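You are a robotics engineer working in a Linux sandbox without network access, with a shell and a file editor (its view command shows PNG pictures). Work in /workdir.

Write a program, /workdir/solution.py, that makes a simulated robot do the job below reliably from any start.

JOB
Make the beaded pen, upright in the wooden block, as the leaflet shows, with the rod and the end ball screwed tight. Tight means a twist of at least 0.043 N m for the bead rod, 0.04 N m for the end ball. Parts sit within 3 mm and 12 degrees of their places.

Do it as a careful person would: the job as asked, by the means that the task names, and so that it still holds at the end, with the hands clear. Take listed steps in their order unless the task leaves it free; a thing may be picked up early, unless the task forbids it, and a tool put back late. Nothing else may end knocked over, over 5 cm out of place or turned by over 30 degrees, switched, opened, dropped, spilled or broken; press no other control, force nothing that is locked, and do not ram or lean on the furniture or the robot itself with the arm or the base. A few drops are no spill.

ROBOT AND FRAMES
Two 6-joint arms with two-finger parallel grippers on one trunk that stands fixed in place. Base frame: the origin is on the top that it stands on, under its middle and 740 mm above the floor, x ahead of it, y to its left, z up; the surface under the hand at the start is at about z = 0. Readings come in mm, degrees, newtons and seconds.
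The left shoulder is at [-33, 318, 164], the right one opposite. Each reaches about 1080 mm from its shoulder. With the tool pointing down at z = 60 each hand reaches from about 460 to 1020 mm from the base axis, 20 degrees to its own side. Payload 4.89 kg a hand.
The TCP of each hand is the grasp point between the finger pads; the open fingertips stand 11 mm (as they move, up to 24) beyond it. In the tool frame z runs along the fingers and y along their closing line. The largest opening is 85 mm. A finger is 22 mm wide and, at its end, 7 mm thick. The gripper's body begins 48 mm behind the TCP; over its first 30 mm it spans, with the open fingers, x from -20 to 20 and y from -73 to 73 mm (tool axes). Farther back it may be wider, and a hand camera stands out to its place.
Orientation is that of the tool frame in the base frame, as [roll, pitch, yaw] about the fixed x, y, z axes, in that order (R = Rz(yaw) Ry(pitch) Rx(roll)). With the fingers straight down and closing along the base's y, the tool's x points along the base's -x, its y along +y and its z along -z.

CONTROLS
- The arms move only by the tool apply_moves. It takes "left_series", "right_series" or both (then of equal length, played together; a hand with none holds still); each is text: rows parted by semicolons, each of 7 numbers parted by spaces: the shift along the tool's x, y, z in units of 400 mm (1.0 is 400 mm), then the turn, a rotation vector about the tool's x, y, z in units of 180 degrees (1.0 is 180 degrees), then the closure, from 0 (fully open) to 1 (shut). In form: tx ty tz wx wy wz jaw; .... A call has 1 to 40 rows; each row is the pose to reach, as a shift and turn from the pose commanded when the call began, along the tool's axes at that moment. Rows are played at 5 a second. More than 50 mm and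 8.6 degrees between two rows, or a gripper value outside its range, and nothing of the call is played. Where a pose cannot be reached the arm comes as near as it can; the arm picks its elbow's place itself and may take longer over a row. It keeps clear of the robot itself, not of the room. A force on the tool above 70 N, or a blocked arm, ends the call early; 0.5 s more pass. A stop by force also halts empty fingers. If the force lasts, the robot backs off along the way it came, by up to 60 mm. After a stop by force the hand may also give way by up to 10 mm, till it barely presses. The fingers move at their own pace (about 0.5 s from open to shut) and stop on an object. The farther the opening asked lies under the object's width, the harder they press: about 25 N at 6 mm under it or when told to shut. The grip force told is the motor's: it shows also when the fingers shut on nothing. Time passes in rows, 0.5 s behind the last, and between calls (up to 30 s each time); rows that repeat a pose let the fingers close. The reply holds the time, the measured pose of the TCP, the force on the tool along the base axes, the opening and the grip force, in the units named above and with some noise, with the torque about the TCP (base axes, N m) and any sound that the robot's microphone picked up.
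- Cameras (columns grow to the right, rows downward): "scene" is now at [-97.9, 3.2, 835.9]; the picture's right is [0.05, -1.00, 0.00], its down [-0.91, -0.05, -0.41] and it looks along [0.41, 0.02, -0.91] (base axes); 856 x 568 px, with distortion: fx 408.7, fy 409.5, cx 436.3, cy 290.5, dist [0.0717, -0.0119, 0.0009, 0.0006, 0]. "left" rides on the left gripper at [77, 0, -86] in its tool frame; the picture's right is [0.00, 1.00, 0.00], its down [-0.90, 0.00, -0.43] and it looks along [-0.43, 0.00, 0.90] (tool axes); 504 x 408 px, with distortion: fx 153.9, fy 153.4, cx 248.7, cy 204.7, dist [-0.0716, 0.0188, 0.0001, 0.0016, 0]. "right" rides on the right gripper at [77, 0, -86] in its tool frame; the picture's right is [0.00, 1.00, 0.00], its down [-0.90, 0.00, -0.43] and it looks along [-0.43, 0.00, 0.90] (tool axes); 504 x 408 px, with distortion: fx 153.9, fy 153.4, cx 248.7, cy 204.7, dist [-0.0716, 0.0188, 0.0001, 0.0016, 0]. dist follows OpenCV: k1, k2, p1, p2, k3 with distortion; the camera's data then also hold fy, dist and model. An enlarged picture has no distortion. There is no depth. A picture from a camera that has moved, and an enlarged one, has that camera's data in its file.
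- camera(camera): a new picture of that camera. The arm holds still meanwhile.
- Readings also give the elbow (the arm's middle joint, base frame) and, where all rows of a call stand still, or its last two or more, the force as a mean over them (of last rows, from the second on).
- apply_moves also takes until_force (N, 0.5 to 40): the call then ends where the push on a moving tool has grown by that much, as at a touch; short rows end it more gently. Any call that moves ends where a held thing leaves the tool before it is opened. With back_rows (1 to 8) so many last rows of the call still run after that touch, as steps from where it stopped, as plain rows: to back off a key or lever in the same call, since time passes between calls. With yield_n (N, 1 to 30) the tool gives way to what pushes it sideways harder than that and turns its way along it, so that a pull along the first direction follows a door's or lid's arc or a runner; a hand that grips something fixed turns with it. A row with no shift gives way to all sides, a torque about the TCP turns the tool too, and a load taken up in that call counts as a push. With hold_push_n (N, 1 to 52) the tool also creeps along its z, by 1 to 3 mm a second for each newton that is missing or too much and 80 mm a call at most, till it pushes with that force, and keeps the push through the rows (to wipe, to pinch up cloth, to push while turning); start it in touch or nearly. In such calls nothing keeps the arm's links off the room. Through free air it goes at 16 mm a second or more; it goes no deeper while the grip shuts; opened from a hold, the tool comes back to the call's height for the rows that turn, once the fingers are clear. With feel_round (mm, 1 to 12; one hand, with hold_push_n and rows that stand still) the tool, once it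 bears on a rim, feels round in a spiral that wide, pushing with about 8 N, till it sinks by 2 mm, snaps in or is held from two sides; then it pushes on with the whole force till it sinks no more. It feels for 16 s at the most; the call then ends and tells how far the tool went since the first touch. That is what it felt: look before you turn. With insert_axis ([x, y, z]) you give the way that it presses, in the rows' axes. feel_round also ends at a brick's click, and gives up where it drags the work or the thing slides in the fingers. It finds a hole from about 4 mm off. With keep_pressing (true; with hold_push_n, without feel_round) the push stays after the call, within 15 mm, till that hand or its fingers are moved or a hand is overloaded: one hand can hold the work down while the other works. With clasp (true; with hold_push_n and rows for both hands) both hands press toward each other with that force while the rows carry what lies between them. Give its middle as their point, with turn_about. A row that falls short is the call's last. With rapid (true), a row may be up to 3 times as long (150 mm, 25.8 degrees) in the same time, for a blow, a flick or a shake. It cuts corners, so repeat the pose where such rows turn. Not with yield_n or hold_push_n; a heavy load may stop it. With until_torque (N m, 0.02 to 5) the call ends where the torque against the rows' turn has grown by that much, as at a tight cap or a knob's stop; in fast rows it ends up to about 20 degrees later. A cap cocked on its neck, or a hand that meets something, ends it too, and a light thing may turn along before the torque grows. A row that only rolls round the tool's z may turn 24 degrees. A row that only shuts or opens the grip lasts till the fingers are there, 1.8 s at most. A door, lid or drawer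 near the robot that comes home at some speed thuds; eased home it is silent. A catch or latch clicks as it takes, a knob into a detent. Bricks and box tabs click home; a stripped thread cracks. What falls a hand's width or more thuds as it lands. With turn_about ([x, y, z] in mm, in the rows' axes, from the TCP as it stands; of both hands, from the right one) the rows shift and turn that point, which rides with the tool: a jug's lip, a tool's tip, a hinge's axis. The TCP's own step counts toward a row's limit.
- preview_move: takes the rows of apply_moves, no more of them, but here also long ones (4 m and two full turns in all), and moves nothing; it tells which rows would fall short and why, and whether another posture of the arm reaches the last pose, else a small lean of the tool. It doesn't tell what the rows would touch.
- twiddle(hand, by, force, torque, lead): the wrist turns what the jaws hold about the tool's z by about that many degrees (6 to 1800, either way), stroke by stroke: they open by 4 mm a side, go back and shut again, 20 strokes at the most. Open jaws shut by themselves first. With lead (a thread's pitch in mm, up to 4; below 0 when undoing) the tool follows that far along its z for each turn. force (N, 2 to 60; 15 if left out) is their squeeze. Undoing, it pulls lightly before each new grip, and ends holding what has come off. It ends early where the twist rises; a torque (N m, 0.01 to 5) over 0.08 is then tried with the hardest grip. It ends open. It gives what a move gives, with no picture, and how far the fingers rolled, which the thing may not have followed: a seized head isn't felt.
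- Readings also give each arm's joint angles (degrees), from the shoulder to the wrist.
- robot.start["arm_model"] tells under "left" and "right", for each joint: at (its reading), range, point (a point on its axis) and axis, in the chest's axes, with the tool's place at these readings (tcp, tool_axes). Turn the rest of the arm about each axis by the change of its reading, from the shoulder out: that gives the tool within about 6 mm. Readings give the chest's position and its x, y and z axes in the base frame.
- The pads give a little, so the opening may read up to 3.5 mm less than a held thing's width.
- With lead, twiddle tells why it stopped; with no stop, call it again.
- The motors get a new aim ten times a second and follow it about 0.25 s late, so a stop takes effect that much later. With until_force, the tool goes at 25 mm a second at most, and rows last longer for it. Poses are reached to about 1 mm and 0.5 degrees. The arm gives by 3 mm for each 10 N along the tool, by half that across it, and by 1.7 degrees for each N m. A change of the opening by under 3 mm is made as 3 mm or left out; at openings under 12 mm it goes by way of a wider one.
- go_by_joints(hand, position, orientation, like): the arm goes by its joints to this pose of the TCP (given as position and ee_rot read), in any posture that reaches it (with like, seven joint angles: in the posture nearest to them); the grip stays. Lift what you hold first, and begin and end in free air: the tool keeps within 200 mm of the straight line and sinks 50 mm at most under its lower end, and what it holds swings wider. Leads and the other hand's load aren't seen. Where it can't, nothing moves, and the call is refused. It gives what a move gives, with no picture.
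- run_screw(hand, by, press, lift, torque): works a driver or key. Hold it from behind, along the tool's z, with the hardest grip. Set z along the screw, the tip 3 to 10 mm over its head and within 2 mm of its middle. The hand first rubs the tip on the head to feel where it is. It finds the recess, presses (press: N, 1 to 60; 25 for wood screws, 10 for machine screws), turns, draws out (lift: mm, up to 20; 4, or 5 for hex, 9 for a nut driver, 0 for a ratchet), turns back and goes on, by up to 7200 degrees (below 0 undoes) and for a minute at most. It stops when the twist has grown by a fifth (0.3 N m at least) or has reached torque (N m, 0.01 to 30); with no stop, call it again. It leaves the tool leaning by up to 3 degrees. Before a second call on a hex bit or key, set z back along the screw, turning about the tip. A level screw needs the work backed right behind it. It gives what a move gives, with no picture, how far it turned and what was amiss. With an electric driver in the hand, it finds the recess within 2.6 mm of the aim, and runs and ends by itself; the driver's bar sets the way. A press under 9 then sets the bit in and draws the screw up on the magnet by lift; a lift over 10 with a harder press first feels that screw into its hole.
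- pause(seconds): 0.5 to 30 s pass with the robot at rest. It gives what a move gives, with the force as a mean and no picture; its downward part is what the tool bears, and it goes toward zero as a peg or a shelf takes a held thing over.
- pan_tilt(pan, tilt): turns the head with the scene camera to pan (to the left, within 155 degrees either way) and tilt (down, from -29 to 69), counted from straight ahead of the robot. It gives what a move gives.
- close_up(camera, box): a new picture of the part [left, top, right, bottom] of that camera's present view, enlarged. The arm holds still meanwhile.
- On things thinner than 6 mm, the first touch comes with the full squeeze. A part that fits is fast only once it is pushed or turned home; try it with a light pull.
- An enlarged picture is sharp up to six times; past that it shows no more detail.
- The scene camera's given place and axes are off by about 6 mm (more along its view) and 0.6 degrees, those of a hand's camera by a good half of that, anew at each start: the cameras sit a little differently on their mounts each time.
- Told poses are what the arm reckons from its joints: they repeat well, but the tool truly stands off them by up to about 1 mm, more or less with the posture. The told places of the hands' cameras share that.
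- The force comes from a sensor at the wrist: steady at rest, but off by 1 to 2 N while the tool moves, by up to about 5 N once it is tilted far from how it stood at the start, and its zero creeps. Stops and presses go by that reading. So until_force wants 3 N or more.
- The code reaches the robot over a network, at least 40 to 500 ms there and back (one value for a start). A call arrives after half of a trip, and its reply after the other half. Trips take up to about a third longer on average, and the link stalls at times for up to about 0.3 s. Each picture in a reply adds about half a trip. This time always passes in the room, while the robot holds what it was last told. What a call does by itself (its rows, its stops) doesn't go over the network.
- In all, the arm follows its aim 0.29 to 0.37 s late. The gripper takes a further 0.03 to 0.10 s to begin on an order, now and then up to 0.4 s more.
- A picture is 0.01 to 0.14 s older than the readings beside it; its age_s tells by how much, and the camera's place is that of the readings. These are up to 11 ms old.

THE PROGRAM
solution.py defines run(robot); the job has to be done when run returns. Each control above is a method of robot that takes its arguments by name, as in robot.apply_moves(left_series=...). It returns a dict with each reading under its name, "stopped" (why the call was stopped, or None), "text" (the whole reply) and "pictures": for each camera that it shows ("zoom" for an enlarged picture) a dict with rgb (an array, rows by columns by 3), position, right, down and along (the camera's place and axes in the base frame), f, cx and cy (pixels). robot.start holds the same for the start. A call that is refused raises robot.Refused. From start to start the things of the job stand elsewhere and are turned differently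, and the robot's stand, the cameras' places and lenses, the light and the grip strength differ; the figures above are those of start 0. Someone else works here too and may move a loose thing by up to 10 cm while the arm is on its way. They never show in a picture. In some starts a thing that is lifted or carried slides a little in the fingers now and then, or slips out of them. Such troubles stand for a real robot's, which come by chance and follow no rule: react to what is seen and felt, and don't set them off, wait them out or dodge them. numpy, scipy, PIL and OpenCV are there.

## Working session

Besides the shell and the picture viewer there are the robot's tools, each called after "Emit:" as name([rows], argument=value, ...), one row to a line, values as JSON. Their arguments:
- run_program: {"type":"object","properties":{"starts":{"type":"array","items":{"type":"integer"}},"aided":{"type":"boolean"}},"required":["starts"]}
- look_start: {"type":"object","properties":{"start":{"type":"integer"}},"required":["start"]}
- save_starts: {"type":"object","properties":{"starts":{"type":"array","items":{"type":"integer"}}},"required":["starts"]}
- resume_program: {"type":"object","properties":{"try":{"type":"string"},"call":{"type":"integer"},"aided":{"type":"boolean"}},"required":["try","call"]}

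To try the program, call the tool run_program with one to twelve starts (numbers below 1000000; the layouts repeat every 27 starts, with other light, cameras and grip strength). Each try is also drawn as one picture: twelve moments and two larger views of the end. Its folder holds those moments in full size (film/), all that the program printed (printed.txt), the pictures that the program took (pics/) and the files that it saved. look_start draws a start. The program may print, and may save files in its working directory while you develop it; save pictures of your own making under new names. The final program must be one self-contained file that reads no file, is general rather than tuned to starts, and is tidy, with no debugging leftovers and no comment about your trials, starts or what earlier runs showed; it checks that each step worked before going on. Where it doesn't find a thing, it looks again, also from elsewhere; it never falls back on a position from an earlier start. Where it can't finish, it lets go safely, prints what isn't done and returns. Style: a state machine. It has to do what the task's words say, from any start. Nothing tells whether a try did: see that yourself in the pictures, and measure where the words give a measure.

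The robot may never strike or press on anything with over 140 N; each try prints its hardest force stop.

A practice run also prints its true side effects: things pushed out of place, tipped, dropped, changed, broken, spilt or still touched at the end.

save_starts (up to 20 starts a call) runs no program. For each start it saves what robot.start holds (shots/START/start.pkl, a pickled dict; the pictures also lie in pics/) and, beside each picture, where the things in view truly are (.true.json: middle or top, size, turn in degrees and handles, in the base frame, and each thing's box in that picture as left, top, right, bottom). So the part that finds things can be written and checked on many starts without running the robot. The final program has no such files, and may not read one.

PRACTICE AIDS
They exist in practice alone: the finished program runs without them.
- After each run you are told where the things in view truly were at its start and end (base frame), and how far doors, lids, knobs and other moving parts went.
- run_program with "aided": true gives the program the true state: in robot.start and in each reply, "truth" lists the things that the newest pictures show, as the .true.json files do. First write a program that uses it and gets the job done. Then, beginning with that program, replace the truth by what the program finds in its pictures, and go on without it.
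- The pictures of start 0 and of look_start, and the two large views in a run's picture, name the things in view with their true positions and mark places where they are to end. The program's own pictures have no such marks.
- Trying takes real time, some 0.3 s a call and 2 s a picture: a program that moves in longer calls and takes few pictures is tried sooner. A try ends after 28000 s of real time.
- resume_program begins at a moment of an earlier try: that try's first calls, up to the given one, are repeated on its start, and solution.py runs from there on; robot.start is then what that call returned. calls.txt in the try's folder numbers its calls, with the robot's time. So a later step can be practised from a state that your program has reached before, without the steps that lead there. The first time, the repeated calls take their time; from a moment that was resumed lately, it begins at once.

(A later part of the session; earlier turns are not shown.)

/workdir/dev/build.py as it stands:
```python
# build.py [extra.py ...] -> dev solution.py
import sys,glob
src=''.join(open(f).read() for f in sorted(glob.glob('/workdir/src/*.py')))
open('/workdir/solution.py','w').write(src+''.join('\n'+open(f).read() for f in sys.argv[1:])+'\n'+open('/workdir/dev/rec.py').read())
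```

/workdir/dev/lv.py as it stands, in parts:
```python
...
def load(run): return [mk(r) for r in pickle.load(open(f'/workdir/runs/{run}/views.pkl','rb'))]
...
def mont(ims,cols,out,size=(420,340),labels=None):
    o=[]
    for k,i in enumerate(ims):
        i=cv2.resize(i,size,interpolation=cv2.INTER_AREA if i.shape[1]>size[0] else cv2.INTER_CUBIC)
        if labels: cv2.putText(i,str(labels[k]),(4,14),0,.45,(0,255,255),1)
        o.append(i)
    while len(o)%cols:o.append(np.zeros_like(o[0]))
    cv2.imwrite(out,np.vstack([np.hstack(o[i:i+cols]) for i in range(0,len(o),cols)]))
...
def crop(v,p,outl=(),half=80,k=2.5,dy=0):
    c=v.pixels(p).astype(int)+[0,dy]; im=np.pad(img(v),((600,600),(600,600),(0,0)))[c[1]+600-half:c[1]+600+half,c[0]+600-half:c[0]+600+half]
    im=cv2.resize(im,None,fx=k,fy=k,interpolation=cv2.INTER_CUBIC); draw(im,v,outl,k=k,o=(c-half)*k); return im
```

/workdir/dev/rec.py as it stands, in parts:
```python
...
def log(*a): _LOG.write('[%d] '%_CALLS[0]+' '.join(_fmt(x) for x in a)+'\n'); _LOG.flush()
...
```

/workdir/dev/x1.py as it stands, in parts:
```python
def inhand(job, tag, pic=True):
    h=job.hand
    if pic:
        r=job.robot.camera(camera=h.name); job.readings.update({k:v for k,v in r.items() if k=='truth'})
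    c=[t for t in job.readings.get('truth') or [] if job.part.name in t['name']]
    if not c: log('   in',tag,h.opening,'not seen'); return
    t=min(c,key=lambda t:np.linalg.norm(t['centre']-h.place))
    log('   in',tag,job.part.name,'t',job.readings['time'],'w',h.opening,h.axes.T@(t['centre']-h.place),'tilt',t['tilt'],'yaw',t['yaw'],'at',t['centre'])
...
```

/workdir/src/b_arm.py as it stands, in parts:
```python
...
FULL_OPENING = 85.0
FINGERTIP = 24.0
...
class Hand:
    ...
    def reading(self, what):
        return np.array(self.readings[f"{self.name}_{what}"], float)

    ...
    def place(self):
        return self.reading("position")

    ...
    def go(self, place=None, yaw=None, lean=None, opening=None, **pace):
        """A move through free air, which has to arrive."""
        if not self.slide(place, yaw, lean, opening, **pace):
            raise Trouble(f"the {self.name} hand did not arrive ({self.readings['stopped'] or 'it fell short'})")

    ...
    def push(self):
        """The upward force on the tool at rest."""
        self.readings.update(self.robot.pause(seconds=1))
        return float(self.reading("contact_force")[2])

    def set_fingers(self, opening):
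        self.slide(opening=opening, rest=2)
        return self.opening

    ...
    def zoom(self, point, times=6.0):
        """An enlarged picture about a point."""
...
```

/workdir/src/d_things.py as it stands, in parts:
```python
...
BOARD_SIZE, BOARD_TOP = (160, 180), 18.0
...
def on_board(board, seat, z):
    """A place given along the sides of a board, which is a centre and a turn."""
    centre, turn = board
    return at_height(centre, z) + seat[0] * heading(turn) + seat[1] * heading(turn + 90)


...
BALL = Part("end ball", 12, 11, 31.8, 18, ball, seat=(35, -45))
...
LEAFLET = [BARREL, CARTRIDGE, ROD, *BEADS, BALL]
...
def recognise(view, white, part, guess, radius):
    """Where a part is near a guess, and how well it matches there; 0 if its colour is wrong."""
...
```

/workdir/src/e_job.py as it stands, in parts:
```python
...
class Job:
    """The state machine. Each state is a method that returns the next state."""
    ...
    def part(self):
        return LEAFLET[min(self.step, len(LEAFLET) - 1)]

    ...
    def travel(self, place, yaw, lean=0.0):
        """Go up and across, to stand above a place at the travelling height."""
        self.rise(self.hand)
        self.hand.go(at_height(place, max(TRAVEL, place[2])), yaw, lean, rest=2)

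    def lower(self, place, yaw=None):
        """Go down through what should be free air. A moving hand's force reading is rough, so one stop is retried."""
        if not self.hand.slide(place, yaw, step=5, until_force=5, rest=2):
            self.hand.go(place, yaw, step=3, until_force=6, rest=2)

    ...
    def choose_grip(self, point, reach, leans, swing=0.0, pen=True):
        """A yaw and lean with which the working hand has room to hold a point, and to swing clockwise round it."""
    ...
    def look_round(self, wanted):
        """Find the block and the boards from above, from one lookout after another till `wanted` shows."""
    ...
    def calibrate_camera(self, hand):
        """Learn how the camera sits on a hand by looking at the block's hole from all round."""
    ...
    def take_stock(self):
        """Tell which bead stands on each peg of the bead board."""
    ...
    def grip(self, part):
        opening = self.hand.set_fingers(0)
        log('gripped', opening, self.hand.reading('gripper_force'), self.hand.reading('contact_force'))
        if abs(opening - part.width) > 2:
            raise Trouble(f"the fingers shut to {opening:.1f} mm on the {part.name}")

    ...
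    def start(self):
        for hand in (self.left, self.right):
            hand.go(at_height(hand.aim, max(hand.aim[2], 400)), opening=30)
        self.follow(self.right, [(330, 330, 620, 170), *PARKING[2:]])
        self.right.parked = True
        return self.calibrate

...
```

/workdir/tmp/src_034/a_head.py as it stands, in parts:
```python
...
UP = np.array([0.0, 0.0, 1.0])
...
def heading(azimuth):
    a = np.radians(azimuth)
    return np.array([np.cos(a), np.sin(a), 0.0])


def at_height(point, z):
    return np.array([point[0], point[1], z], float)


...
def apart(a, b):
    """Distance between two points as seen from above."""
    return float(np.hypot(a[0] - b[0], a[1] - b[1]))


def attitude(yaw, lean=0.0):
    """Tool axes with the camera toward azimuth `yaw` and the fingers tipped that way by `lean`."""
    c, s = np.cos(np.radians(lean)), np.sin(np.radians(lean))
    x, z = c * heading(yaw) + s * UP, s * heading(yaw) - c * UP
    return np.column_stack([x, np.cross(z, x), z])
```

```bash
cd /workdir && cat > dev/x4.py <<'E'
def run(robot):
    job=Job(robot); job.start(); hand=job.left
    pen=np.array([282,22,0.]); yaw=270; h=heading(yaw)
    hand.go([300,60,340],yaw,0,opening=12); hand.go([300,60,280],yaw,73)
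    for side in (0,):
      for s in (50,65,80,95,110,125,140,160):
        edge=at_height(pen+50*h,46)
        p=edge+s*np.sin(np.radians(73))*h
        z0=46+80-s*np.cos(np.radians(73))
        hand.go(at_height(p,z0),rest=2); f0=hand.push()
        for d in range(62,10,-2):
            hand.go(at_height(p,46+d-s*np.cos(np.radians(73))),rest=2)
            if hand.reading('contact_force')[2]-f0>2.5: break
        log('PROBE',s,d,hand.place[2]+s*np.cos(np.radians(73))-46,hand.reading('contact_force')[2]-f0,hand.reading('torque'))
        hand.go(at_height(p,z0))
    raise SystemExit
E
python3 dev/build.py dev/x4.py
```

```text
(no output)
```

Emit:
run_program(starts=[3])

```text
start 3: the program crashed; ended at 22 s after 10 calls; force stops 0; side effects: bp rod is still touched; picture: runs/036_start3/film.png
truly, at the start (base frame, mm): wooden pen block middle [282.0, 22.0, 23.0], turned -90.0 degrees; short pen barrel middle [388.0, 286.0, 54.0], turned -104.0 degrees; brass ink cartridge middle [372.0, 218.0, 57.0], turned -104.0 degrees; pink bead middle [314.0, -93.0, 31.0], turned -94.0 degrees; gold spacer middle [362.0, -200.0, 28.0], turned -94.0 degrees; white bead middle [256.0, -141.0, 32.0], turned -94.0 degrees; big teal bead middle [311.0, -145.0, 34.0], turned -94.0 degrees; yellow bead middle [369.0, -97.0, 32.0], turned -94.0 degrees; gold spacer middle [259.0, -89.0, 28.0], turned -94.0 degrees; pink bead middle [307.0, -196.0, 31.0], turned -94.0 degrees; bead rod middle [306.0, 307.0, 66.0], turned -104.0 degrees; end ball middle [289.0, 239.0, 32.0], turned -104.0 degrees; beaded pen leaflet middle [590.0, 67.0, 133.0], turned -82.0 degrees; mica tub middle [665.0, -570.0, 35.0], turned -74.0 degrees; black bead middle [365.0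, -149.0, 31.0], turned -94.0 degrees; pen parts board middle [341.0, 262.0, 24.0], turned -104.0 degrees
truly, at the end (base frame, mm): wooden pen block middle [282.0, 22.0, 23.0], turned -90.0 degrees; short pen barrel middle [423.0, 257.0, 54.0], turned -106.0 degrees; brass ink cartridge middle [405.0, 190.0, 57.0], turned -106.0 degrees; pink bead middle [314.0, -93.0, 31.0], turned -94.0 degrees; gold spacer middle [362.0, -200.0, 28.0], turned -94.0 degrees; white bead middle [256.0, -141.0, 32.0], turned -94.0 degrees; big teal bead middle [311.0, -145.0, 34.0], turned -94.0 degrees; yellow bead middle [369.0, -97.0, 32.0], turned -94.0 degrees; gold spacer middle [259.0, -89.0, 28.0], turned -94.0 degrees; pink bead middle [307.0, -196.0, 31.0], turned -94.0 degrees; bead rod middle [342.0, 278.0, 66.0], turned -106.0 degrees; end ball middle [322.0, 212.0, 32.0], turned -105.0 degrees; bead board middle [311.0, -145.0, 16.0], turned -94.0 degrees; black bead middle [365.0, -149.0, 31.0], turned -94.0 degrees; red bead middle [252.0, -193.0, 32.0], turned -94.0 degrees; pen parts board middle [375.0, 234.0, 24.0], turned -106.0 degrees
Traceback (most recent call last):
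  File "solution.py", line 1301, in run
    try: _run(_Spy(robot))
         ~~~~^^^^^^^^^^^^^
  File "solution.py", line 1235, in run
    hand.go(at_height(p,46+d-s*np.cos(np.radians(73))),rest=2)
    ~~~~~~~^^^^^^^^^^^^^^^^^^^^^^^^^^^^^^^^^^^^^^^^^^^^^^^^^^^
  File "solution.py", line 215, in go
    raise Trouble(f"the {self.name} hand did not arrive ({self.readings['stopped'] or 'it fell short'})")
<run_path>.Trouble: the left hand did not arrive (stopped in row 3 (left hand): the arm was blocked (forearm on something outside); the commanded pose is now the measured one)
```

```bash
cd /workdir && cat runs/036_start3/log.txt | cut -c1-200
```

```text
[10]   STOP apply_moves stopped in row 3 (left hand): the arm was blocked (forearm on something outside); the comm [275.4, -74.6, 108.7] [1.0, 1.3, -1.1]
```

```bash
cd /workdir && cat > dev/x4.py <<'E'
def run(robot):
    job=Job(robot); job.start(); hand=job.left
    yaw=242; h=heading(yaw); L=np.radians(73)
    corner=np.array([281,18,0.])+62*heading(38)
    hand.go([330,100,340],yaw,0,opening=12); hand.go([330,100,280],yaw,73)
    for s in (50,70,85,100,115,130,150):
        p=corner+s*np.sin(L)*h
        z0=46+75-s*np.cos(L)
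        hand.go(at_height(p,z0),rest=2); f0=hand.push()
        for d in range(64,10,-2):
            hand.go(at_height(p,46+d-s*np.cos(L)),rest=2)
            if hand.reading('contact_force')[2]-f0>2.5: break
        log('PROBE',s,d,hand.place[2]+s*np.cos(L)-46,hand.reading('contact_force')[2]-f0,hand.reading('torque'))
        hand.go(at_height(p,z0))
E
python3 dev/build.py dev/x4.py
```

```text
(no output)
```

Emit:
run_program(starts=[4], aided=true)

```text
start 4: the program crashed; ended at 124 s after 86 calls; force stops 0; side effects: bp block is still touched; bp rod is still touched; picture: runs/037_start4/film.png
truly, at the start (base frame, mm): wooden pen block middle [281.0, 18.0, 23.0], turned -97.0 degrees; short pen barrel middle [399.0, 283.0, 54.0], turned -97.0 degrees; brass ink cartridge middle [391.0, 214.0, 57.0], turned -97.0 degrees; pink bead middle [380.0, -88.0, 31.0], turned -90.0 degrees; gold spacer middle [436.0, -191.0, 28.0], turned -90.0 degrees; white bead middle [325.0, -140.0, 32.0], turned -90.0 degrees; big teal bead middle [380.0, -140.0, 34.0], turned -90.0 degrees; yellow bead middle [435.0, -87.0, 32.0], turned -90.0 degrees; gold spacer middle [325.0, -88.0, 28.0], turned -90.0 degrees; pink bead middle [381.0, -192.0, 31.0], turned -90.0 degrees; bead rod middle [314.0, 294.0, 66.0], turned -97.0 degrees; end ball middle [306.0, 224.0, 32.0], turned -97.0 degrees; beaded pen leaflet middle [617.0, 88.0, 133.0], turned -91.0 degrees; mica tub middle [665.0, -570.0, 35.0], turned -74.0 degrees; pen parts board middle [355.0, 253.0, 24.0], turned -97.0 degrees; black bead middle [435.0, -139.0, 31.0], turned -90.0 degrees
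truly, at the end (base frame, mm): wooden pen block middle [281.0, 18.0, 23.0], turned -97.0 degrees; short pen barrel middle [399.0, 283.0, 53.0], turned -97.0 degrees; brass ink cartridge middle [391.0, 214.0, 57.0], turned -97.0 degrees; pink bead middle [380.0, -88.0, 31.0], turned -90.0 degrees; gold spacer middle [436.0, -191.0, 28.0], turned -90.0 degrees; white bead middle [325.0, -140.0, 32.0], turned -90.0 degrees; big teal bead middle [380.0, -140.0, 34.0], turned -90.0 degrees; yellow bead middle [435.0, -87.0, 32.0], turned -90.0 degrees; gold spacer middle [325.0, -88.0, 28.0], turned -90.0 degrees; pink bead middle [381.0, -192.0, 31.0], turned -90.0 degrees; bead rod middle [314.0, 292.0, 66.0], turned -97.0 degrees; end ball middle [306.0, 224.0, 31.0], turned -97.0 degrees; red bead middle [326.0, -192.0, 32.0], turned -90.0 degrees; bead board middle [380.0, -140.0, 16.0], turned -90.0 degrees; black bead middle [435.0, -139.0, 31.0], turned -90.0 degrees; pen parts board middle [355.0, 253.0, 24.0], turned -97.0 degrees
Traceback (most recent call last):
  File "solution.py", line 1299, in run
    try: _run(_Spy(robot))
         ~~~~^^^^^^^^^^^^^
  File "solution.py", line 1234, in run
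    hand.go(at_height(p,46+d-s*np.cos(L)),rest=2)
    ~~~~~~~^^^^^^^^^^^^^^^^^^^^^^^^^^^^^^^^^^^^^^
  File "solution.py", line 215, in go
    raise Trouble(f"the {self.name} hand did not arrive ({self.readings['stopped'] or 'it fell short'})")
<run_path>.Trouble: the left hand did not arrive (it fell short)
```

```bash
cd /workdir && cat runs/037_start4/log.txt | cut -c1-200
```

```text
[27] PROBE 50 30 31.8 5.4 [ 0.2  -0.33  0.88]
[45] PROBE 70 36 37.6 4.9 [ 0.23 -0.41  0.9 ]
[61] PROBE 85 40 41.8 8.2 [ 0.17 -0.24  0.83]
[70] PROBE 100 54 54.8 2.5 [ 0.36 -0.5   0.86]
[77] PROBE 115 58 59.2 2.9 [ 0.43 -0.54  0.93]
[82] PROBE 130 62 63.3 4.3 [ 0.54 -0.6   0.91]
```

```bash
cd /workdir && cat > dev/x5.py <<'E'
def near(job,name,p):
    job.readings.update({k:v for k,v in job.robot.camera(camera=job.hand.name).items() if k=='truth'})
    c=[t for t in job.readings['truth'] if name in t['name'] and not any(np.linalg.norm(np.array(t['centre'])-o)<3 for o in job.old)]
    return min(c,key=lambda t:np.linalg.norm(np.array(t['centre'])-p)) if c else None
def take(job,part,point,lean):
    hand=job.hand
    yaw,_=job.choose_grip(point,part.reach,(lean,)); along=attitude(yaw,lean)[:,2]
    hand.jaw=1-30/FULL_OPENING; job.travel(point-42*along,yaw,lean)
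    point,_=recognise(hand.zoom(point),hand.white,part,point,10)
    job.lower(point-(part.reach+abs(lean)/10)*along); job.grip(part); hand.go(hand.aim+40*UP,step=8)
def shots(job,t):
    p=np.array(t['centre'],float); hand=job.hand
    try:
        yaw,_=job.choose_grip(at_height(p,100),0,(0,),swing=90)
        hand.go(at_height(hand.aim,150),lean=0); hand.go(at_height(p,100),yaw,0,opening=30,rest=2)
        for k in range(2):
            _TAG[0]=dict(t); hand.zoom(p); _TAG[0]=''
            if k==0: hand.go(yaw=yaw-90,rest=2)
    except Trouble as e: log('TROUBLE',e)
def run(robot):
    job=Job(robot); job.old=[]; job.start(); job.calibrate_camera(job.left); hand=job.left
    job.look_round('beads'); job.take_stock(); stock=[e for e in job.stock]
    seed=int(job.pen[0]); rng=np.random.default_rng(seed); rng.shuffle(stock)
    job.old=[np.array(t['centre']) for t in job.readings['truth']]
    for (_,bead,point),cell in zip(stock,[(-26,-27),(26,-27),(-26,27),(26,27)]):
        try:
            job.step=LEAFLET.index(bead); take(job,bead,point,-20)
            spot=on_board(job.layout['beads'],cell,BOARD_TOP+55)
            yaw,lean=job.choose_grip(spot,18,(rng.choice([0,10,25]),-10))
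            job.travel(spot,yaw,lean); hand.go(spot-18*attitude(yaw,lean)[:,2],rest=2); hand.set_fingers(bead.width+3); robot.pause(seconds=3)
            t=near(job,bead.name,spot)
            if t: log('DROP',bead.name,lean+20,apart(t['centre'],spot),t['centre'][2],t['tilt'],t['yaw']); job.old.append(np.array(t['centre'])); shots(job,t)
            else: log('DROP',bead.name,'not seen')
        except Trouble as e: log('TROUBLE',e)
    job.calibrate_camera(job.right); hand=job.right; job.step=10; job.look_round('parts'); job.old=[]
    board=job.layout['parts']; point=on_board(board,BALL.seat,BALL.mark); spot=on_board(board,(8,-5),BOARD_TOP)
    for k,tilt in enumerate((rng.choice([8,14]),20,28,0)):
        try:
            if k==0: take(job,BALL,point,tilt)
            else:
                yaw,_=job.choose_grip(point,20,(0,)); job.travel(point,yaw); hand.go(at_height(point,70),opening=24)
                point,m=recognise(hand.zoom(point),hand.white,BALL,point,4); job.lower(at_height(point,BOARD_TOP+FINGERTIP+.8)); job.grip(BALL); hand.go(hand.aim+6*UP)
                if tilt:
                    c=hand.aim-19.7*UP; hand.go(c-19.7*attitude(hand.yaw,tilt)[:,2],lean=tilt)
            if k==0:
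                yaw,_=job.choose_grip(spot,25,(0,)); hand.go(at_height(hand.aim,150),lean=0); hand.go(at_height(spot,150),yaw); hand.go(at_height(spot,70))
            if tilt:
                low=FINGERTIP*np.cos(np.radians(hand.lean))+11*np.sin(np.radians(abs(hand.lean)))
                hand.go(at_height(hand.aim,BOARD_TOP+low+.8),step=3,rest=2)
            else: hand.go(hand.aim+45*UP,lean=20)
            t0=near(job,'end ball',spot); hand.set_fingers(15); robot.pause(seconds=2); hand.set_fingers(24)
            t=near(job,'end ball',spot); log('DROP ball',tilt,t0['tilt'],t0['centre'],t['centre'],t['tilt'],t['yaw']); point=np.array(t['centre'],float)
            hand.go(hand.aim+30*UP)
            if not tilt: shots(job,t)
        except Trouble as e: log('TROUBLE',e)
E
python3 dev/build.py dev/x5.py
```

```text
(no output)
```

Emit:
run_program(starts=[3,7,12,14,17], aided=true)

```text
start 3: the program ran to its end; ended at 330 s after 205 calls; force stops 0; side effects: none; picture: runs/038_start3/film.png
truly, at the start (base frame, mm): wooden pen block middle [282.0, 22.0, 23.0], turned -90.0 degrees; short pen barrel middle [388.0, 286.0, 54.0], turned -104.0 degrees; brass ink cartridge middle [372.0, 218.0, 57.0], turned -104.0 degrees; pink bead middle [314.0, -93.0, 31.0], turned -94.0 degrees; gold spacer middle [362.0, -200.0, 28.0], turned -94.0 degrees; white bead middle [256.0, -141.0, 32.0], turned -94.0 degrees; big teal bead middle [311.0, -145.0, 34.0], turned -94.0 degrees; yellow bead middle [369.0, -97.0, 32.0], turned -94.0 degrees; gold spacer middle [259.0, -89.0, 28.0], turned -94.0 degrees; pink bead middle [307.0, -196.0, 31.0], turned -94.0 degrees; bead rod middle [306.0, 307.0, 66.0], turned -104.0 degrees; end ball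 middle [289.0, 239.0, 32.0], turned -104.0 degrees; beaded pen leaflet middle [590.0, 67.0, 133.0], turned -82.0 degrees; mica tub middle [665.0, -570.0, 35.0], turned -74.0 degrees; black bead middle [365.0, -149.0, 31.0], turned -94.0 degrees; pen parts board middle [341.0, 262.0, 24.0], turned -104.0 degrees
truly, at the end (base frame, mm): wooden pen block middle [282.0, 22.0, 23.0], turned -90.0 degrees; short pen barrel middle [402.0, 289.0, 54.0], turned -107.0 degrees; brass ink cartridge middle [382.0, 220.0, 57.0], turned -107.0 degrees; pink bead middle [314.0, -93.0, 31.0], turned -94.0 degrees; gold spacer middle [338.0, -144.0, 20.0], turned 144.0 degrees; white bead middle [348.0, -137.0, 25.0], turned -75.0 degrees; big teal bead middle [340.0, -111.0, 26.0], turned -38.0 degrees; yellow bead middle [312.0, -51.0, 7.0], turned -6.0 degrees; gold spacer middle [260.0, -89.0, 28.0], turned -94.0 degrees; pink bead middle [307.0, -196.0, 31.0], turned -94.0 degrees; bead rod middle [321.0, 313.0, 66.0], turned -107.0 degrees; end ball middle [327.0, 234.0, 24.0], turned 69.0 degrees; pen parts board middle [354.0, 267.0, 24.0], turned -107.0 degrees; beaded pen leaflet middle [590.0, 67.0, 133.0], turned -82.0 degrees; bead board middle [311.0, -144.0, 16.0], turned -94.0 degrees; black bead middle [367.0, -148.0, 31.0], turned -95.0 degrees

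start 7: the program ran to its end; ended at 362 s after 216 calls; force stops 0; side effects: none; picture: runs/038_start7/film.png
truly, at the start (base frame, mm): wooden pen block middle [265.0, 52.0, 23.0], turned -112.0 degrees; short pen barrel middle [346.0, 290.0, 54.0], turned -68.0 degrees; brass ink cartridge middle [373.0, 227.0, 57.0], turned -68.0 degrees; pink bead middle [315.0, -91.0, 31.0], turned -82.0 degrees; gold spacer middle [384.0, -186.0, 28.0], turned -82.0 degrees; white bead middle [268.0, -150.0, 32.0], turned -82.0 degrees; big teal bead middle [322.0, -142.0, 34.0], turned -82.0 degrees; yellow bead middle [370.0, -83.0, 32.0], turned -82.0 degrees; gold spacer middle [261.0, -98.0, 28.0], turned -82.0 degrees; pink bead middle [330.0, -194.0, 31.0], turned -82.0 degrees; bead rod middle [267.0, 258.0, 66.0], turned -68.0 degrees; end ball middle [294.0, 194.0, 32.0], turned -68.0 degrees; beaded pen leaflet middle [578.0, -28.0, 133.0], turned -86.0 degrees; black bead middle [377.0, -134.0, 31.0], turned -82.0 degrees; red bead middle [275.0, -201.0, 32.0], turned -82.0 degrees; pen parts board middle [322.0, 243.0, 24.0], turned -68.0 degrees
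truly, at the end (base frame, mm): wooden pen block middle [265.0, 52.0, 23.0], turned -112.0 degrees; short pen barrel middle [353.0, 310.0, 54.0], turned -63.0 degrees; brass ink cartridge middle [386.0, 249.0, 57.0], turned -63.0 degrees; pink bead middle [318.0, -164.0, 24.0], turned -148.0 degrees; gold spacer middle [384.0, -186.0, 28.0], turned -82.0 degrees; white bead middle [294.0, -125.0, 25.0], turned -141.0 degrees; big teal bead middle [322.0, -142.0, 34.0], turned -82.0 degrees; yellow bead middle [205.0, -199.0, 7.0], turned 138.0 degrees; gold spacer middle [261.0, -98.0, 28.0], turned -82.0 degrees; pink bead middle [315.0, -99.0, 24.0], turned -112.0 degrees; bead rod middle [278.0, 271.0, 66.0], turned -64.0 degrees; end ball middle [315.0, 226.0, 24.0], turned -109.0 degrees; pen parts board middle [334.0, 261.0, 24.0], turned -63.0 degrees; beaded pen leaflet middle [578.0, -28.0, 133.0], turned -86.0 degrees; black bead middle [377.0, -134.0, 31.0], turned -82.0 degrees; bead board middle [322.0, -142.0, 16.0], turned -82.0 degrees

start 12: the program crashed; ended at 26 s after 14 calls; force stops 0; side effects: none; picture: runs/038_start12/film.png
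truly, at the start (base frame, mm): wooden pen block middle [165.0, -7.0, 23.0], turned -97.0 degrees; short pen barrel middle [307.0, 241.0, 54.0], turned -87.0 degrees; brass ink cartridge middle [312.0, 172.0, 57.0], turned -87.0 degrees; pink bead middle [252.0, -169.0, 31.0], turned -103.0 degrees; gold spacer middle [283.0, -282.0, 28.0], turned -103.0 degrees; white bead middle [187.0, -207.0, 32.0], turned -103.0 degrees; big teal bead middle [241.0, -219.0, 34.0], turned -103.0 degrees; yellow bead middle [306.0, -181.0, 32.0], turned -103.0 degrees; gold spacer middle [199.0, -157.0, 28.0], turned -103.0 degrees; pink bead middle [230.0, -270.0, 31.0], turned -103.0 degrees; bead rod middle [222.0, 237.0, 66.0], turned -87.0 degrees; end ball middle [226.0, 167.0, 32.0], turned -87.0 degrees; beaded pen leaflet middle [495.0, -85.0, 133.0], turned -93.0 degrees; black bead middle [295.0, -231.0, 31.0], turned -103.0 degrees; mica tub middle [565.0, -620.0, 35.0], turned -74.0 degrees; bead board middle [241.0, -219.0, 16.0], turned -103.0 degrees
truly, at the end (base frame, mm): wooden pen block middle [236.0, -54.0, 23.0], turned -102.0 degrees; short pen barrel middle [307.0, 241.0, 54.0], turned -87.0 degrees; brass ink cartridge middle [312.0, 172.0, 57.0], turned -87.0 degrees; pink bead middle [252.0, -169.0, 31.0], turned -103.0 degrees; white bead middle [187.0, -207.0, 32.0], turned -103.0 degrees; big teal bead middle [241.0, -219.0, 34.0], turned -103.0 degrees; yellow bead middle [306.0, -181.0, 32.0], turned -103.0 degrees; gold spacer middle [199.0, -157.0, 28.0], turned -103.0 degrees; bead rod middle [222.0, 237.0, 66.0], turned -87.0 degrees; bead board middle [241.0, -219.0, 16.0], turned -103.0 degrees; pen parts board middle [269.0, 204.0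, 24.0], turned -87.0 degrees; red bead middle [176.0, -258.0, 32.0], turned -103.0 degrees; black bead middle [295.0, -231.0, 31.0], turned -103.0 degrees; beaded pen leaflet middle [495.0, -85.0, 133.0], turned -93.0 degrees
Traceback (most recent call last):
  File "solution.py", line 1340, in run
    try: _run(_Spy(robot))
         ~~~~^^^^^^^^^^^^^
  File "solution.py", line 1244, in run
    job=Job(robot); job.old=[]; job.start(); job.calibrate_camera(job.left); hand=job.left
                                             ~~~~~~~~~~~~~~~~~~~~^^^^^^^^^^
  File "solution.py", line 816, in calibrate_camera
    point, view = self.sight(hole, spot, 14 if len(sightings) < 2 else 5, "block's hole")
                  ~~~~~~~~~~^^^^^^^^^^^^^^^^^^^^^^^^^^^^^^^^^^^^^^^^^^^^^^^^^^^^^^^^^^^^^
  File "solution.py", line 775, in sight
    raise Trouble(f"the {what} is not where it should be")
<run_path>.Trouble: the block's hole is not where it should be

start 14: the program ran to its end; ended at 380 s after 203 calls; force stops 0; side effects: none; picture: runs/038_start14/film.png
truly, at the start (base frame, mm): wooden pen block middle [302.0, 36.0, 23.0], turned -93.0 degrees; short pen barrel middle [396.0, 273.0, 54.0], turned -92.0 degrees; brass ink cartridge middle [394.0, 204.0, 57.0], turned -92.0 degrees; pink bead middle [348.0, -111.0, 31.0], turned -117.0 degrees; gold spacer middle [350.0, -228.0, 28.0], turned -117.0 degrees; white bead middle [275.0, -132.0, 32.0], turned -117.0 degrees; big teal bead middle [324.0, -157.0, 34.0], turned -117.0 degrees; yellow bead middle [397.0, -136.0, 32.0], turned -117.0 degrees; gold spacer middle [299.0, -86.0, 28.0], turned -117.0 degrees; pink bead middle [301.0, -203.0, 31.0], turned -117.0 degrees; bead rod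 middle [311.0, 277.0, 66.0], turned -92.0 degrees; end ball middle [308.0, 207.0, 32.0], turned -92.0 degrees; beaded pen leaflet middle [597.0, -66.0, 133.0], turned -94.0 degrees; mica tub middle [665.0, -570.0, 35.0], turned -75.0 degrees; black bead middle [373.0, -182.0, 31.0], turned -117.0 degrees; pen parts board middle [354.0, 240.0, 24.0], turned -92.0 degrees
truly, at the end (base frame, mm): wooden pen block middle [302.0, 36.0, 23.0], turned -93.0 degrees; brass ink cartridge middle [408.0, 210.0, 57.0], turned -99.0 degrees; pink bead middle [348.0, -111.0, 31.0], turned -117.0 degrees; gold spacer middle [326.0, -168.0, 20.0], turned 135.0 degrees; white bead middle [275.0, -132.0, 32.0], turned -117.0 degrees; big teal bead middle [334.0, -131.0, 26.0], turned 10.0 degrees; yellow bead middle [479.0, -232.0, 6.0], turned 169.0 degrees; gold spacer middle [299.0, -170.0, 20.0], turned -22.0 degrees; pink bead middle [301.0, -203.0, 31.0], turned -117.0 degrees; bead rod middle [333.0, 293.0, 66.0], turned -99.0 degrees; pen parts board middle [373.0, 252.0, 24.0], turned -99.0 degrees; beaded pen leaflet middle [597.0, -66.0, 133.0], turned -94.0 degrees; bead board middle [324.0, -157.0, 16.0], turned -117.0 degrees; black bead middle [373.0, -182.0, 31.0], turned -117.0 degrees; red bead middle [252.0, -178.0, 32.0], turned -117.0 degrees

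start 17: the program ran to its end; ended at 366 s after 202 calls; force stops 0; side effects: none; picture: runs/038_start17/film.png
truly, at the start (base frame, mm): wooden pen block middle [234.0, -19.0, 23.0], turned -101.0 degrees; short pen barrel middle [325.0, 259.0, 54.0], turned -74.0 degrees; brass ink cartridge middle [345.0, 192.0, 57.0], turned -74.0 degrees; pink bead middle [283.0, -137.0, 31.0], turned -99.0 degrees; gold spacer middle [322.0, -248.0, 28.0], turned -99.0 degrees; white bead middle [221.0, -180.0, 32.0], turned -99.0 degrees; big teal bead middle [276.0, -188.0, 34.0], turned -99.0 degrees; yellow bead middle [338.0, -145.0, 32.0], turned -99.0 degrees; gold spacer middle [229.0, -128.0, 28.0], turned -99.0 degrees; pink bead middle [268.0, -239.0, 31.0], turned -99.0 degrees; bead rod middle [243.0, 235.0, 66.0], turned -74.0 degrees; end ball middle [263.0, 168.0, 32.0], turned -74.0 degrees; beaded pen leaflet middle [561.0, -87.0, 133.0], turned -88.0 degrees; black bead middle [330.0, -196.0, 31.0], turned -99.0 degrees; mica tub middle [615.0, -620.0, 35.0], turned -74.0 degrees; pen parts board middle [296.0, 214.0, 24.0], turned -74.0 degrees
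truly, at the end (base frame, mm): wooden pen block middle [234.0, -19.0, 23.0], turned -101.0 degrees; brass ink cartridge middle [362.0, 222.0, 57.0], turned -79.0 degrees; pink bead middle [269.0, -194.0, 23.0], turned -55.0 degrees; gold spacer middle [322.0, -247.0, 28.0], turned -99.0 degrees; white bead middle [221.0, -180.0, 32.0], turned -99.0 degrees; big teal bead middle [255.0, -203.0, 26.0], turned -163.0 degrees; yellow bead middle [255.0, -164.0, 25.0], turned 130.0 degrees; gold spacer middle [292.0, -143.0, 20.0], turned -139.0 degrees; pink bead middle [268.0, -239.0, 31.0], turned -99.0 degrees; bead rod middle [264.0, 273.0, 66.0], turned -79.0 degrees; end ball middle [296.0, 206.0, 24.0], turned -72.0 degrees; pen parts board middle [315.0, 248.0, 24.0], turned -79.0 degrees; beaded pen leaflet middle [561.0, -87.0, 133.0], turned -88.0 degrees; bead board middle [276.0, -188.0, 16.0], turned -99.0 degrees; black bead middle [330.0, -196.0, 31.0], turned -99.0 degrees; red bead middle [213.0, -231.0, 32.0], turned -99.0 degrees
```

```bash
cd /workdir && grep "DROP\|TROUBLE" runs/038_*/log.txt | sed 's/runs.038_//;s/.log.txt//' | cut -c1-150
```

```text
start14:[49] DROP teal bead 45 44.9 26.0 90 115.0
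start14:[70] DROP gold spacer 30 11.5 20.0 180 -22.0
start14:[91] DROP yellow bead 20 147.2 6.0 0 169.0
start14:[112] DROP gold spacer 45 25.5 20.0 180 135.0
start14:[162] DROP ball 8 9 [348.0, 229.0, 25.0] [351.0, 228.0, 24.0] 0 -93.0
start14:[179] DROP ball 20 20 [351.0, 228.0, 27.0] [350.0, 227.0, 24.0] 0 -90.0
start14:[195] DROP ball 28 27 [351.0, 227.0, 29.0] [349.0, 226.0, 24.0] 0 -87.0
start14:[203] TROUBLE the fingers shut to 0.0 mm on the end ball
start17:[49] DROP yellow bead 30 4.9 25.0 97 130.0
start17:[70] DROP teal bead 20 12.3 26.0 68 -163.0
start17:[91] DROP gold spacer 20 27.6 20.0 0 -139.0
start17:[112] DROP pink bead 20 38.9 23.0 0 -55.0
start17:[162] DROP ball 14 14 [291.0, 204.0, 24.0] [292.0, 205.0, 24.0] 0 -76.0
start17:[178] DROP ball 20 20 [293.0, 205.0, 27.0] [291.0, 203.0, 24.0] 0 -76.0
start17:[194] DROP ball 28 28 [292.0, 204.0, 31.0] [293.0, 207.0, 24.0] 63 -72.0
start17:[202] TROUBLE the right hand did not arrive (stopped in row 3 (right hand): the force on the tool changed by as much as was asked; the command
start3:[49] DROP yellow bead 30 70.4 7.0 97 -6.0
start3:[65] TROUBLE it slipped out of the left hand
start3:[79] DROP gold spacer 30 23.5 20.0 180 144.0
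start3:[100] DROP white bead 45 38.1 25.0 64 -75.0
start3:[150] DROP ball 14 14 [334.0, 255.0, 25.0] [337.0, 254.0, 24.0] 0 -107.0
start3:[166] DROP ball 20 20 [336.0, 254.0, 28.0] [336.0, 253.0, 24.0] 0 -111.0
start3:[183] DROP ball 28 28 [336.0, 252.0, 28.0] [334.0, 251.0, 24.0] 0 -129.0
start3:[198] DROP ball 0 20 [332.0, 246.0, 76.0] [327.0, 234.0, 24.0] 101 69.0
start7:[49] DROP white bead 20 7.5 25.0 97 -141.0
start7:[70] DROP yellow bead 45 97.0 7.0 55 138.0
start7:[91] DROP pink bead 20 25.7 24.0 97 -118.0
start7:[112] DROP pink bead 45 33.2 24.0 83 -148.0
start7:[162] DROP ball 14 15 [320.0, 234.0, 24.0] [321.0, 235.0, 24.0] 0 -68.0
start7:[178] DROP ball 20 20 [320.0, 236.0, 27.0] [320.0, 234.0, 24.0] 0 -70.0
start7:[194] DROP ball 28 28 [319.0, 234.0, 29.0] [318.0, 232.0, 24.0] 0 -75.0
start7:[209] DROP ball 0 20 [314.0, 227.0, 76.0] [315.0, 226.0, 24.0] 64 -109.0
```

```bash
cd /workdir && grep -H "MOVED pen parts" runs/038_*/log.txt | sed 's/runs.038_//;s/.log.txt//' | cut -c1-120 | head -8; sed -n '/^\[5[0-9]\]/,/^\[66\]/p' runs/038_start3/log.txt | grep -v tint | cut -c1-200 | head; sed -n '/^\[13[0-9]\]/,/^\[150\]/p' runs/038_start3/log.txt | grep -v "tint\|board " | cut -c1-160 | head -12; python3 - <<'E'
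exec(open('/workdir/dev/lv.py').read())
ims=[];lab=[]
for s in (3,7,14,17):
    for v in load(f'038_start{s}'):
        if isinstance(v.tag,dict):
            ims.append(crop(v,np.array(v.tag['centre'],float),half=50,k=2)); lab.append(f"{s} {v.tag['tilt']} {v.tag['yaw']}")
mont(ims,9,'/workdir/tmp/a.png',(200,200),lab)
E
```

```text
start14:[175]   MOVED pen parts board [354. 240.  24.] [368. 245.  24.] -96.0 0
start14:[195]   MOVED pen parts board [368. 245.  24.] [373. 252.  24.] -99.0 0
start17:[174]   MOVED pen parts board [296. 214.  24.] [305. 227.  24.] -69.0 0
start17:[188]   MOVED pen parts board [305. 227.  24.] [316. 247.  24.] -77.0 0
start3:[179]   MOVED pen parts board [341. 262.  24.] [352. 266.  24.] -107.0 0
start7:[174]   MOVED pen parts board [322. 243.  24.] [330. 254.  24.] -65.0 0
start7:[194]   MOVED pen parts board [330. 254.  24.] [334. 261.  24.] -63.0 0
[50] grip 272.7 0 4.8
[56] grip 66.5 -20 28.2
[62] gripped 17.6 44.4 [0.8 0.4 1. ]
[64] grip 122.8 0 30.0
[65]   STOP apply_moves stopped in row 5 (left hand): the held thing left the tool; the commanded pose is now the  [313.2, -138.0, 234.8] [-0.4, 0.8, 0.1]
[65]   SOUND heard: thud
[65] TROUBLE it slipped out of the left hand
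[66]   MOVED big teal bead [ 311. -145.   34.] [ 336. -115.   27.] -75.0 72
[130] sight block's hole [281.72  21.92  46.  ] [ 0.1  -0.12  0.  ] 0.771 #35
[130] calibration right [  0.72   3.51  -2.46   0.29  -0.28   0.32 281.65  22.03] 0.0922
[133] layout {'block': (array([279.,  21.,   0.]), 2.5), 'parts': (array([342., 261.,   0.]), np.float64(255.0)), 'beads': (array([ 309., -144.,    0.]), np.flo
[134] grip 239.7 14 30.0
[139] gripped 11.9 44.9 [-0.8  0.9  0.4]
[141] grip 237.2 0 30.0
[146]   MOVED end ball [289. 239.  32.] [334. 255.  25.] -106.0 14
[150] DROP ball 14 14 [334.0, 255.0, 25.0] [337.0, 254.0, 24.0] 0 -107.0
```

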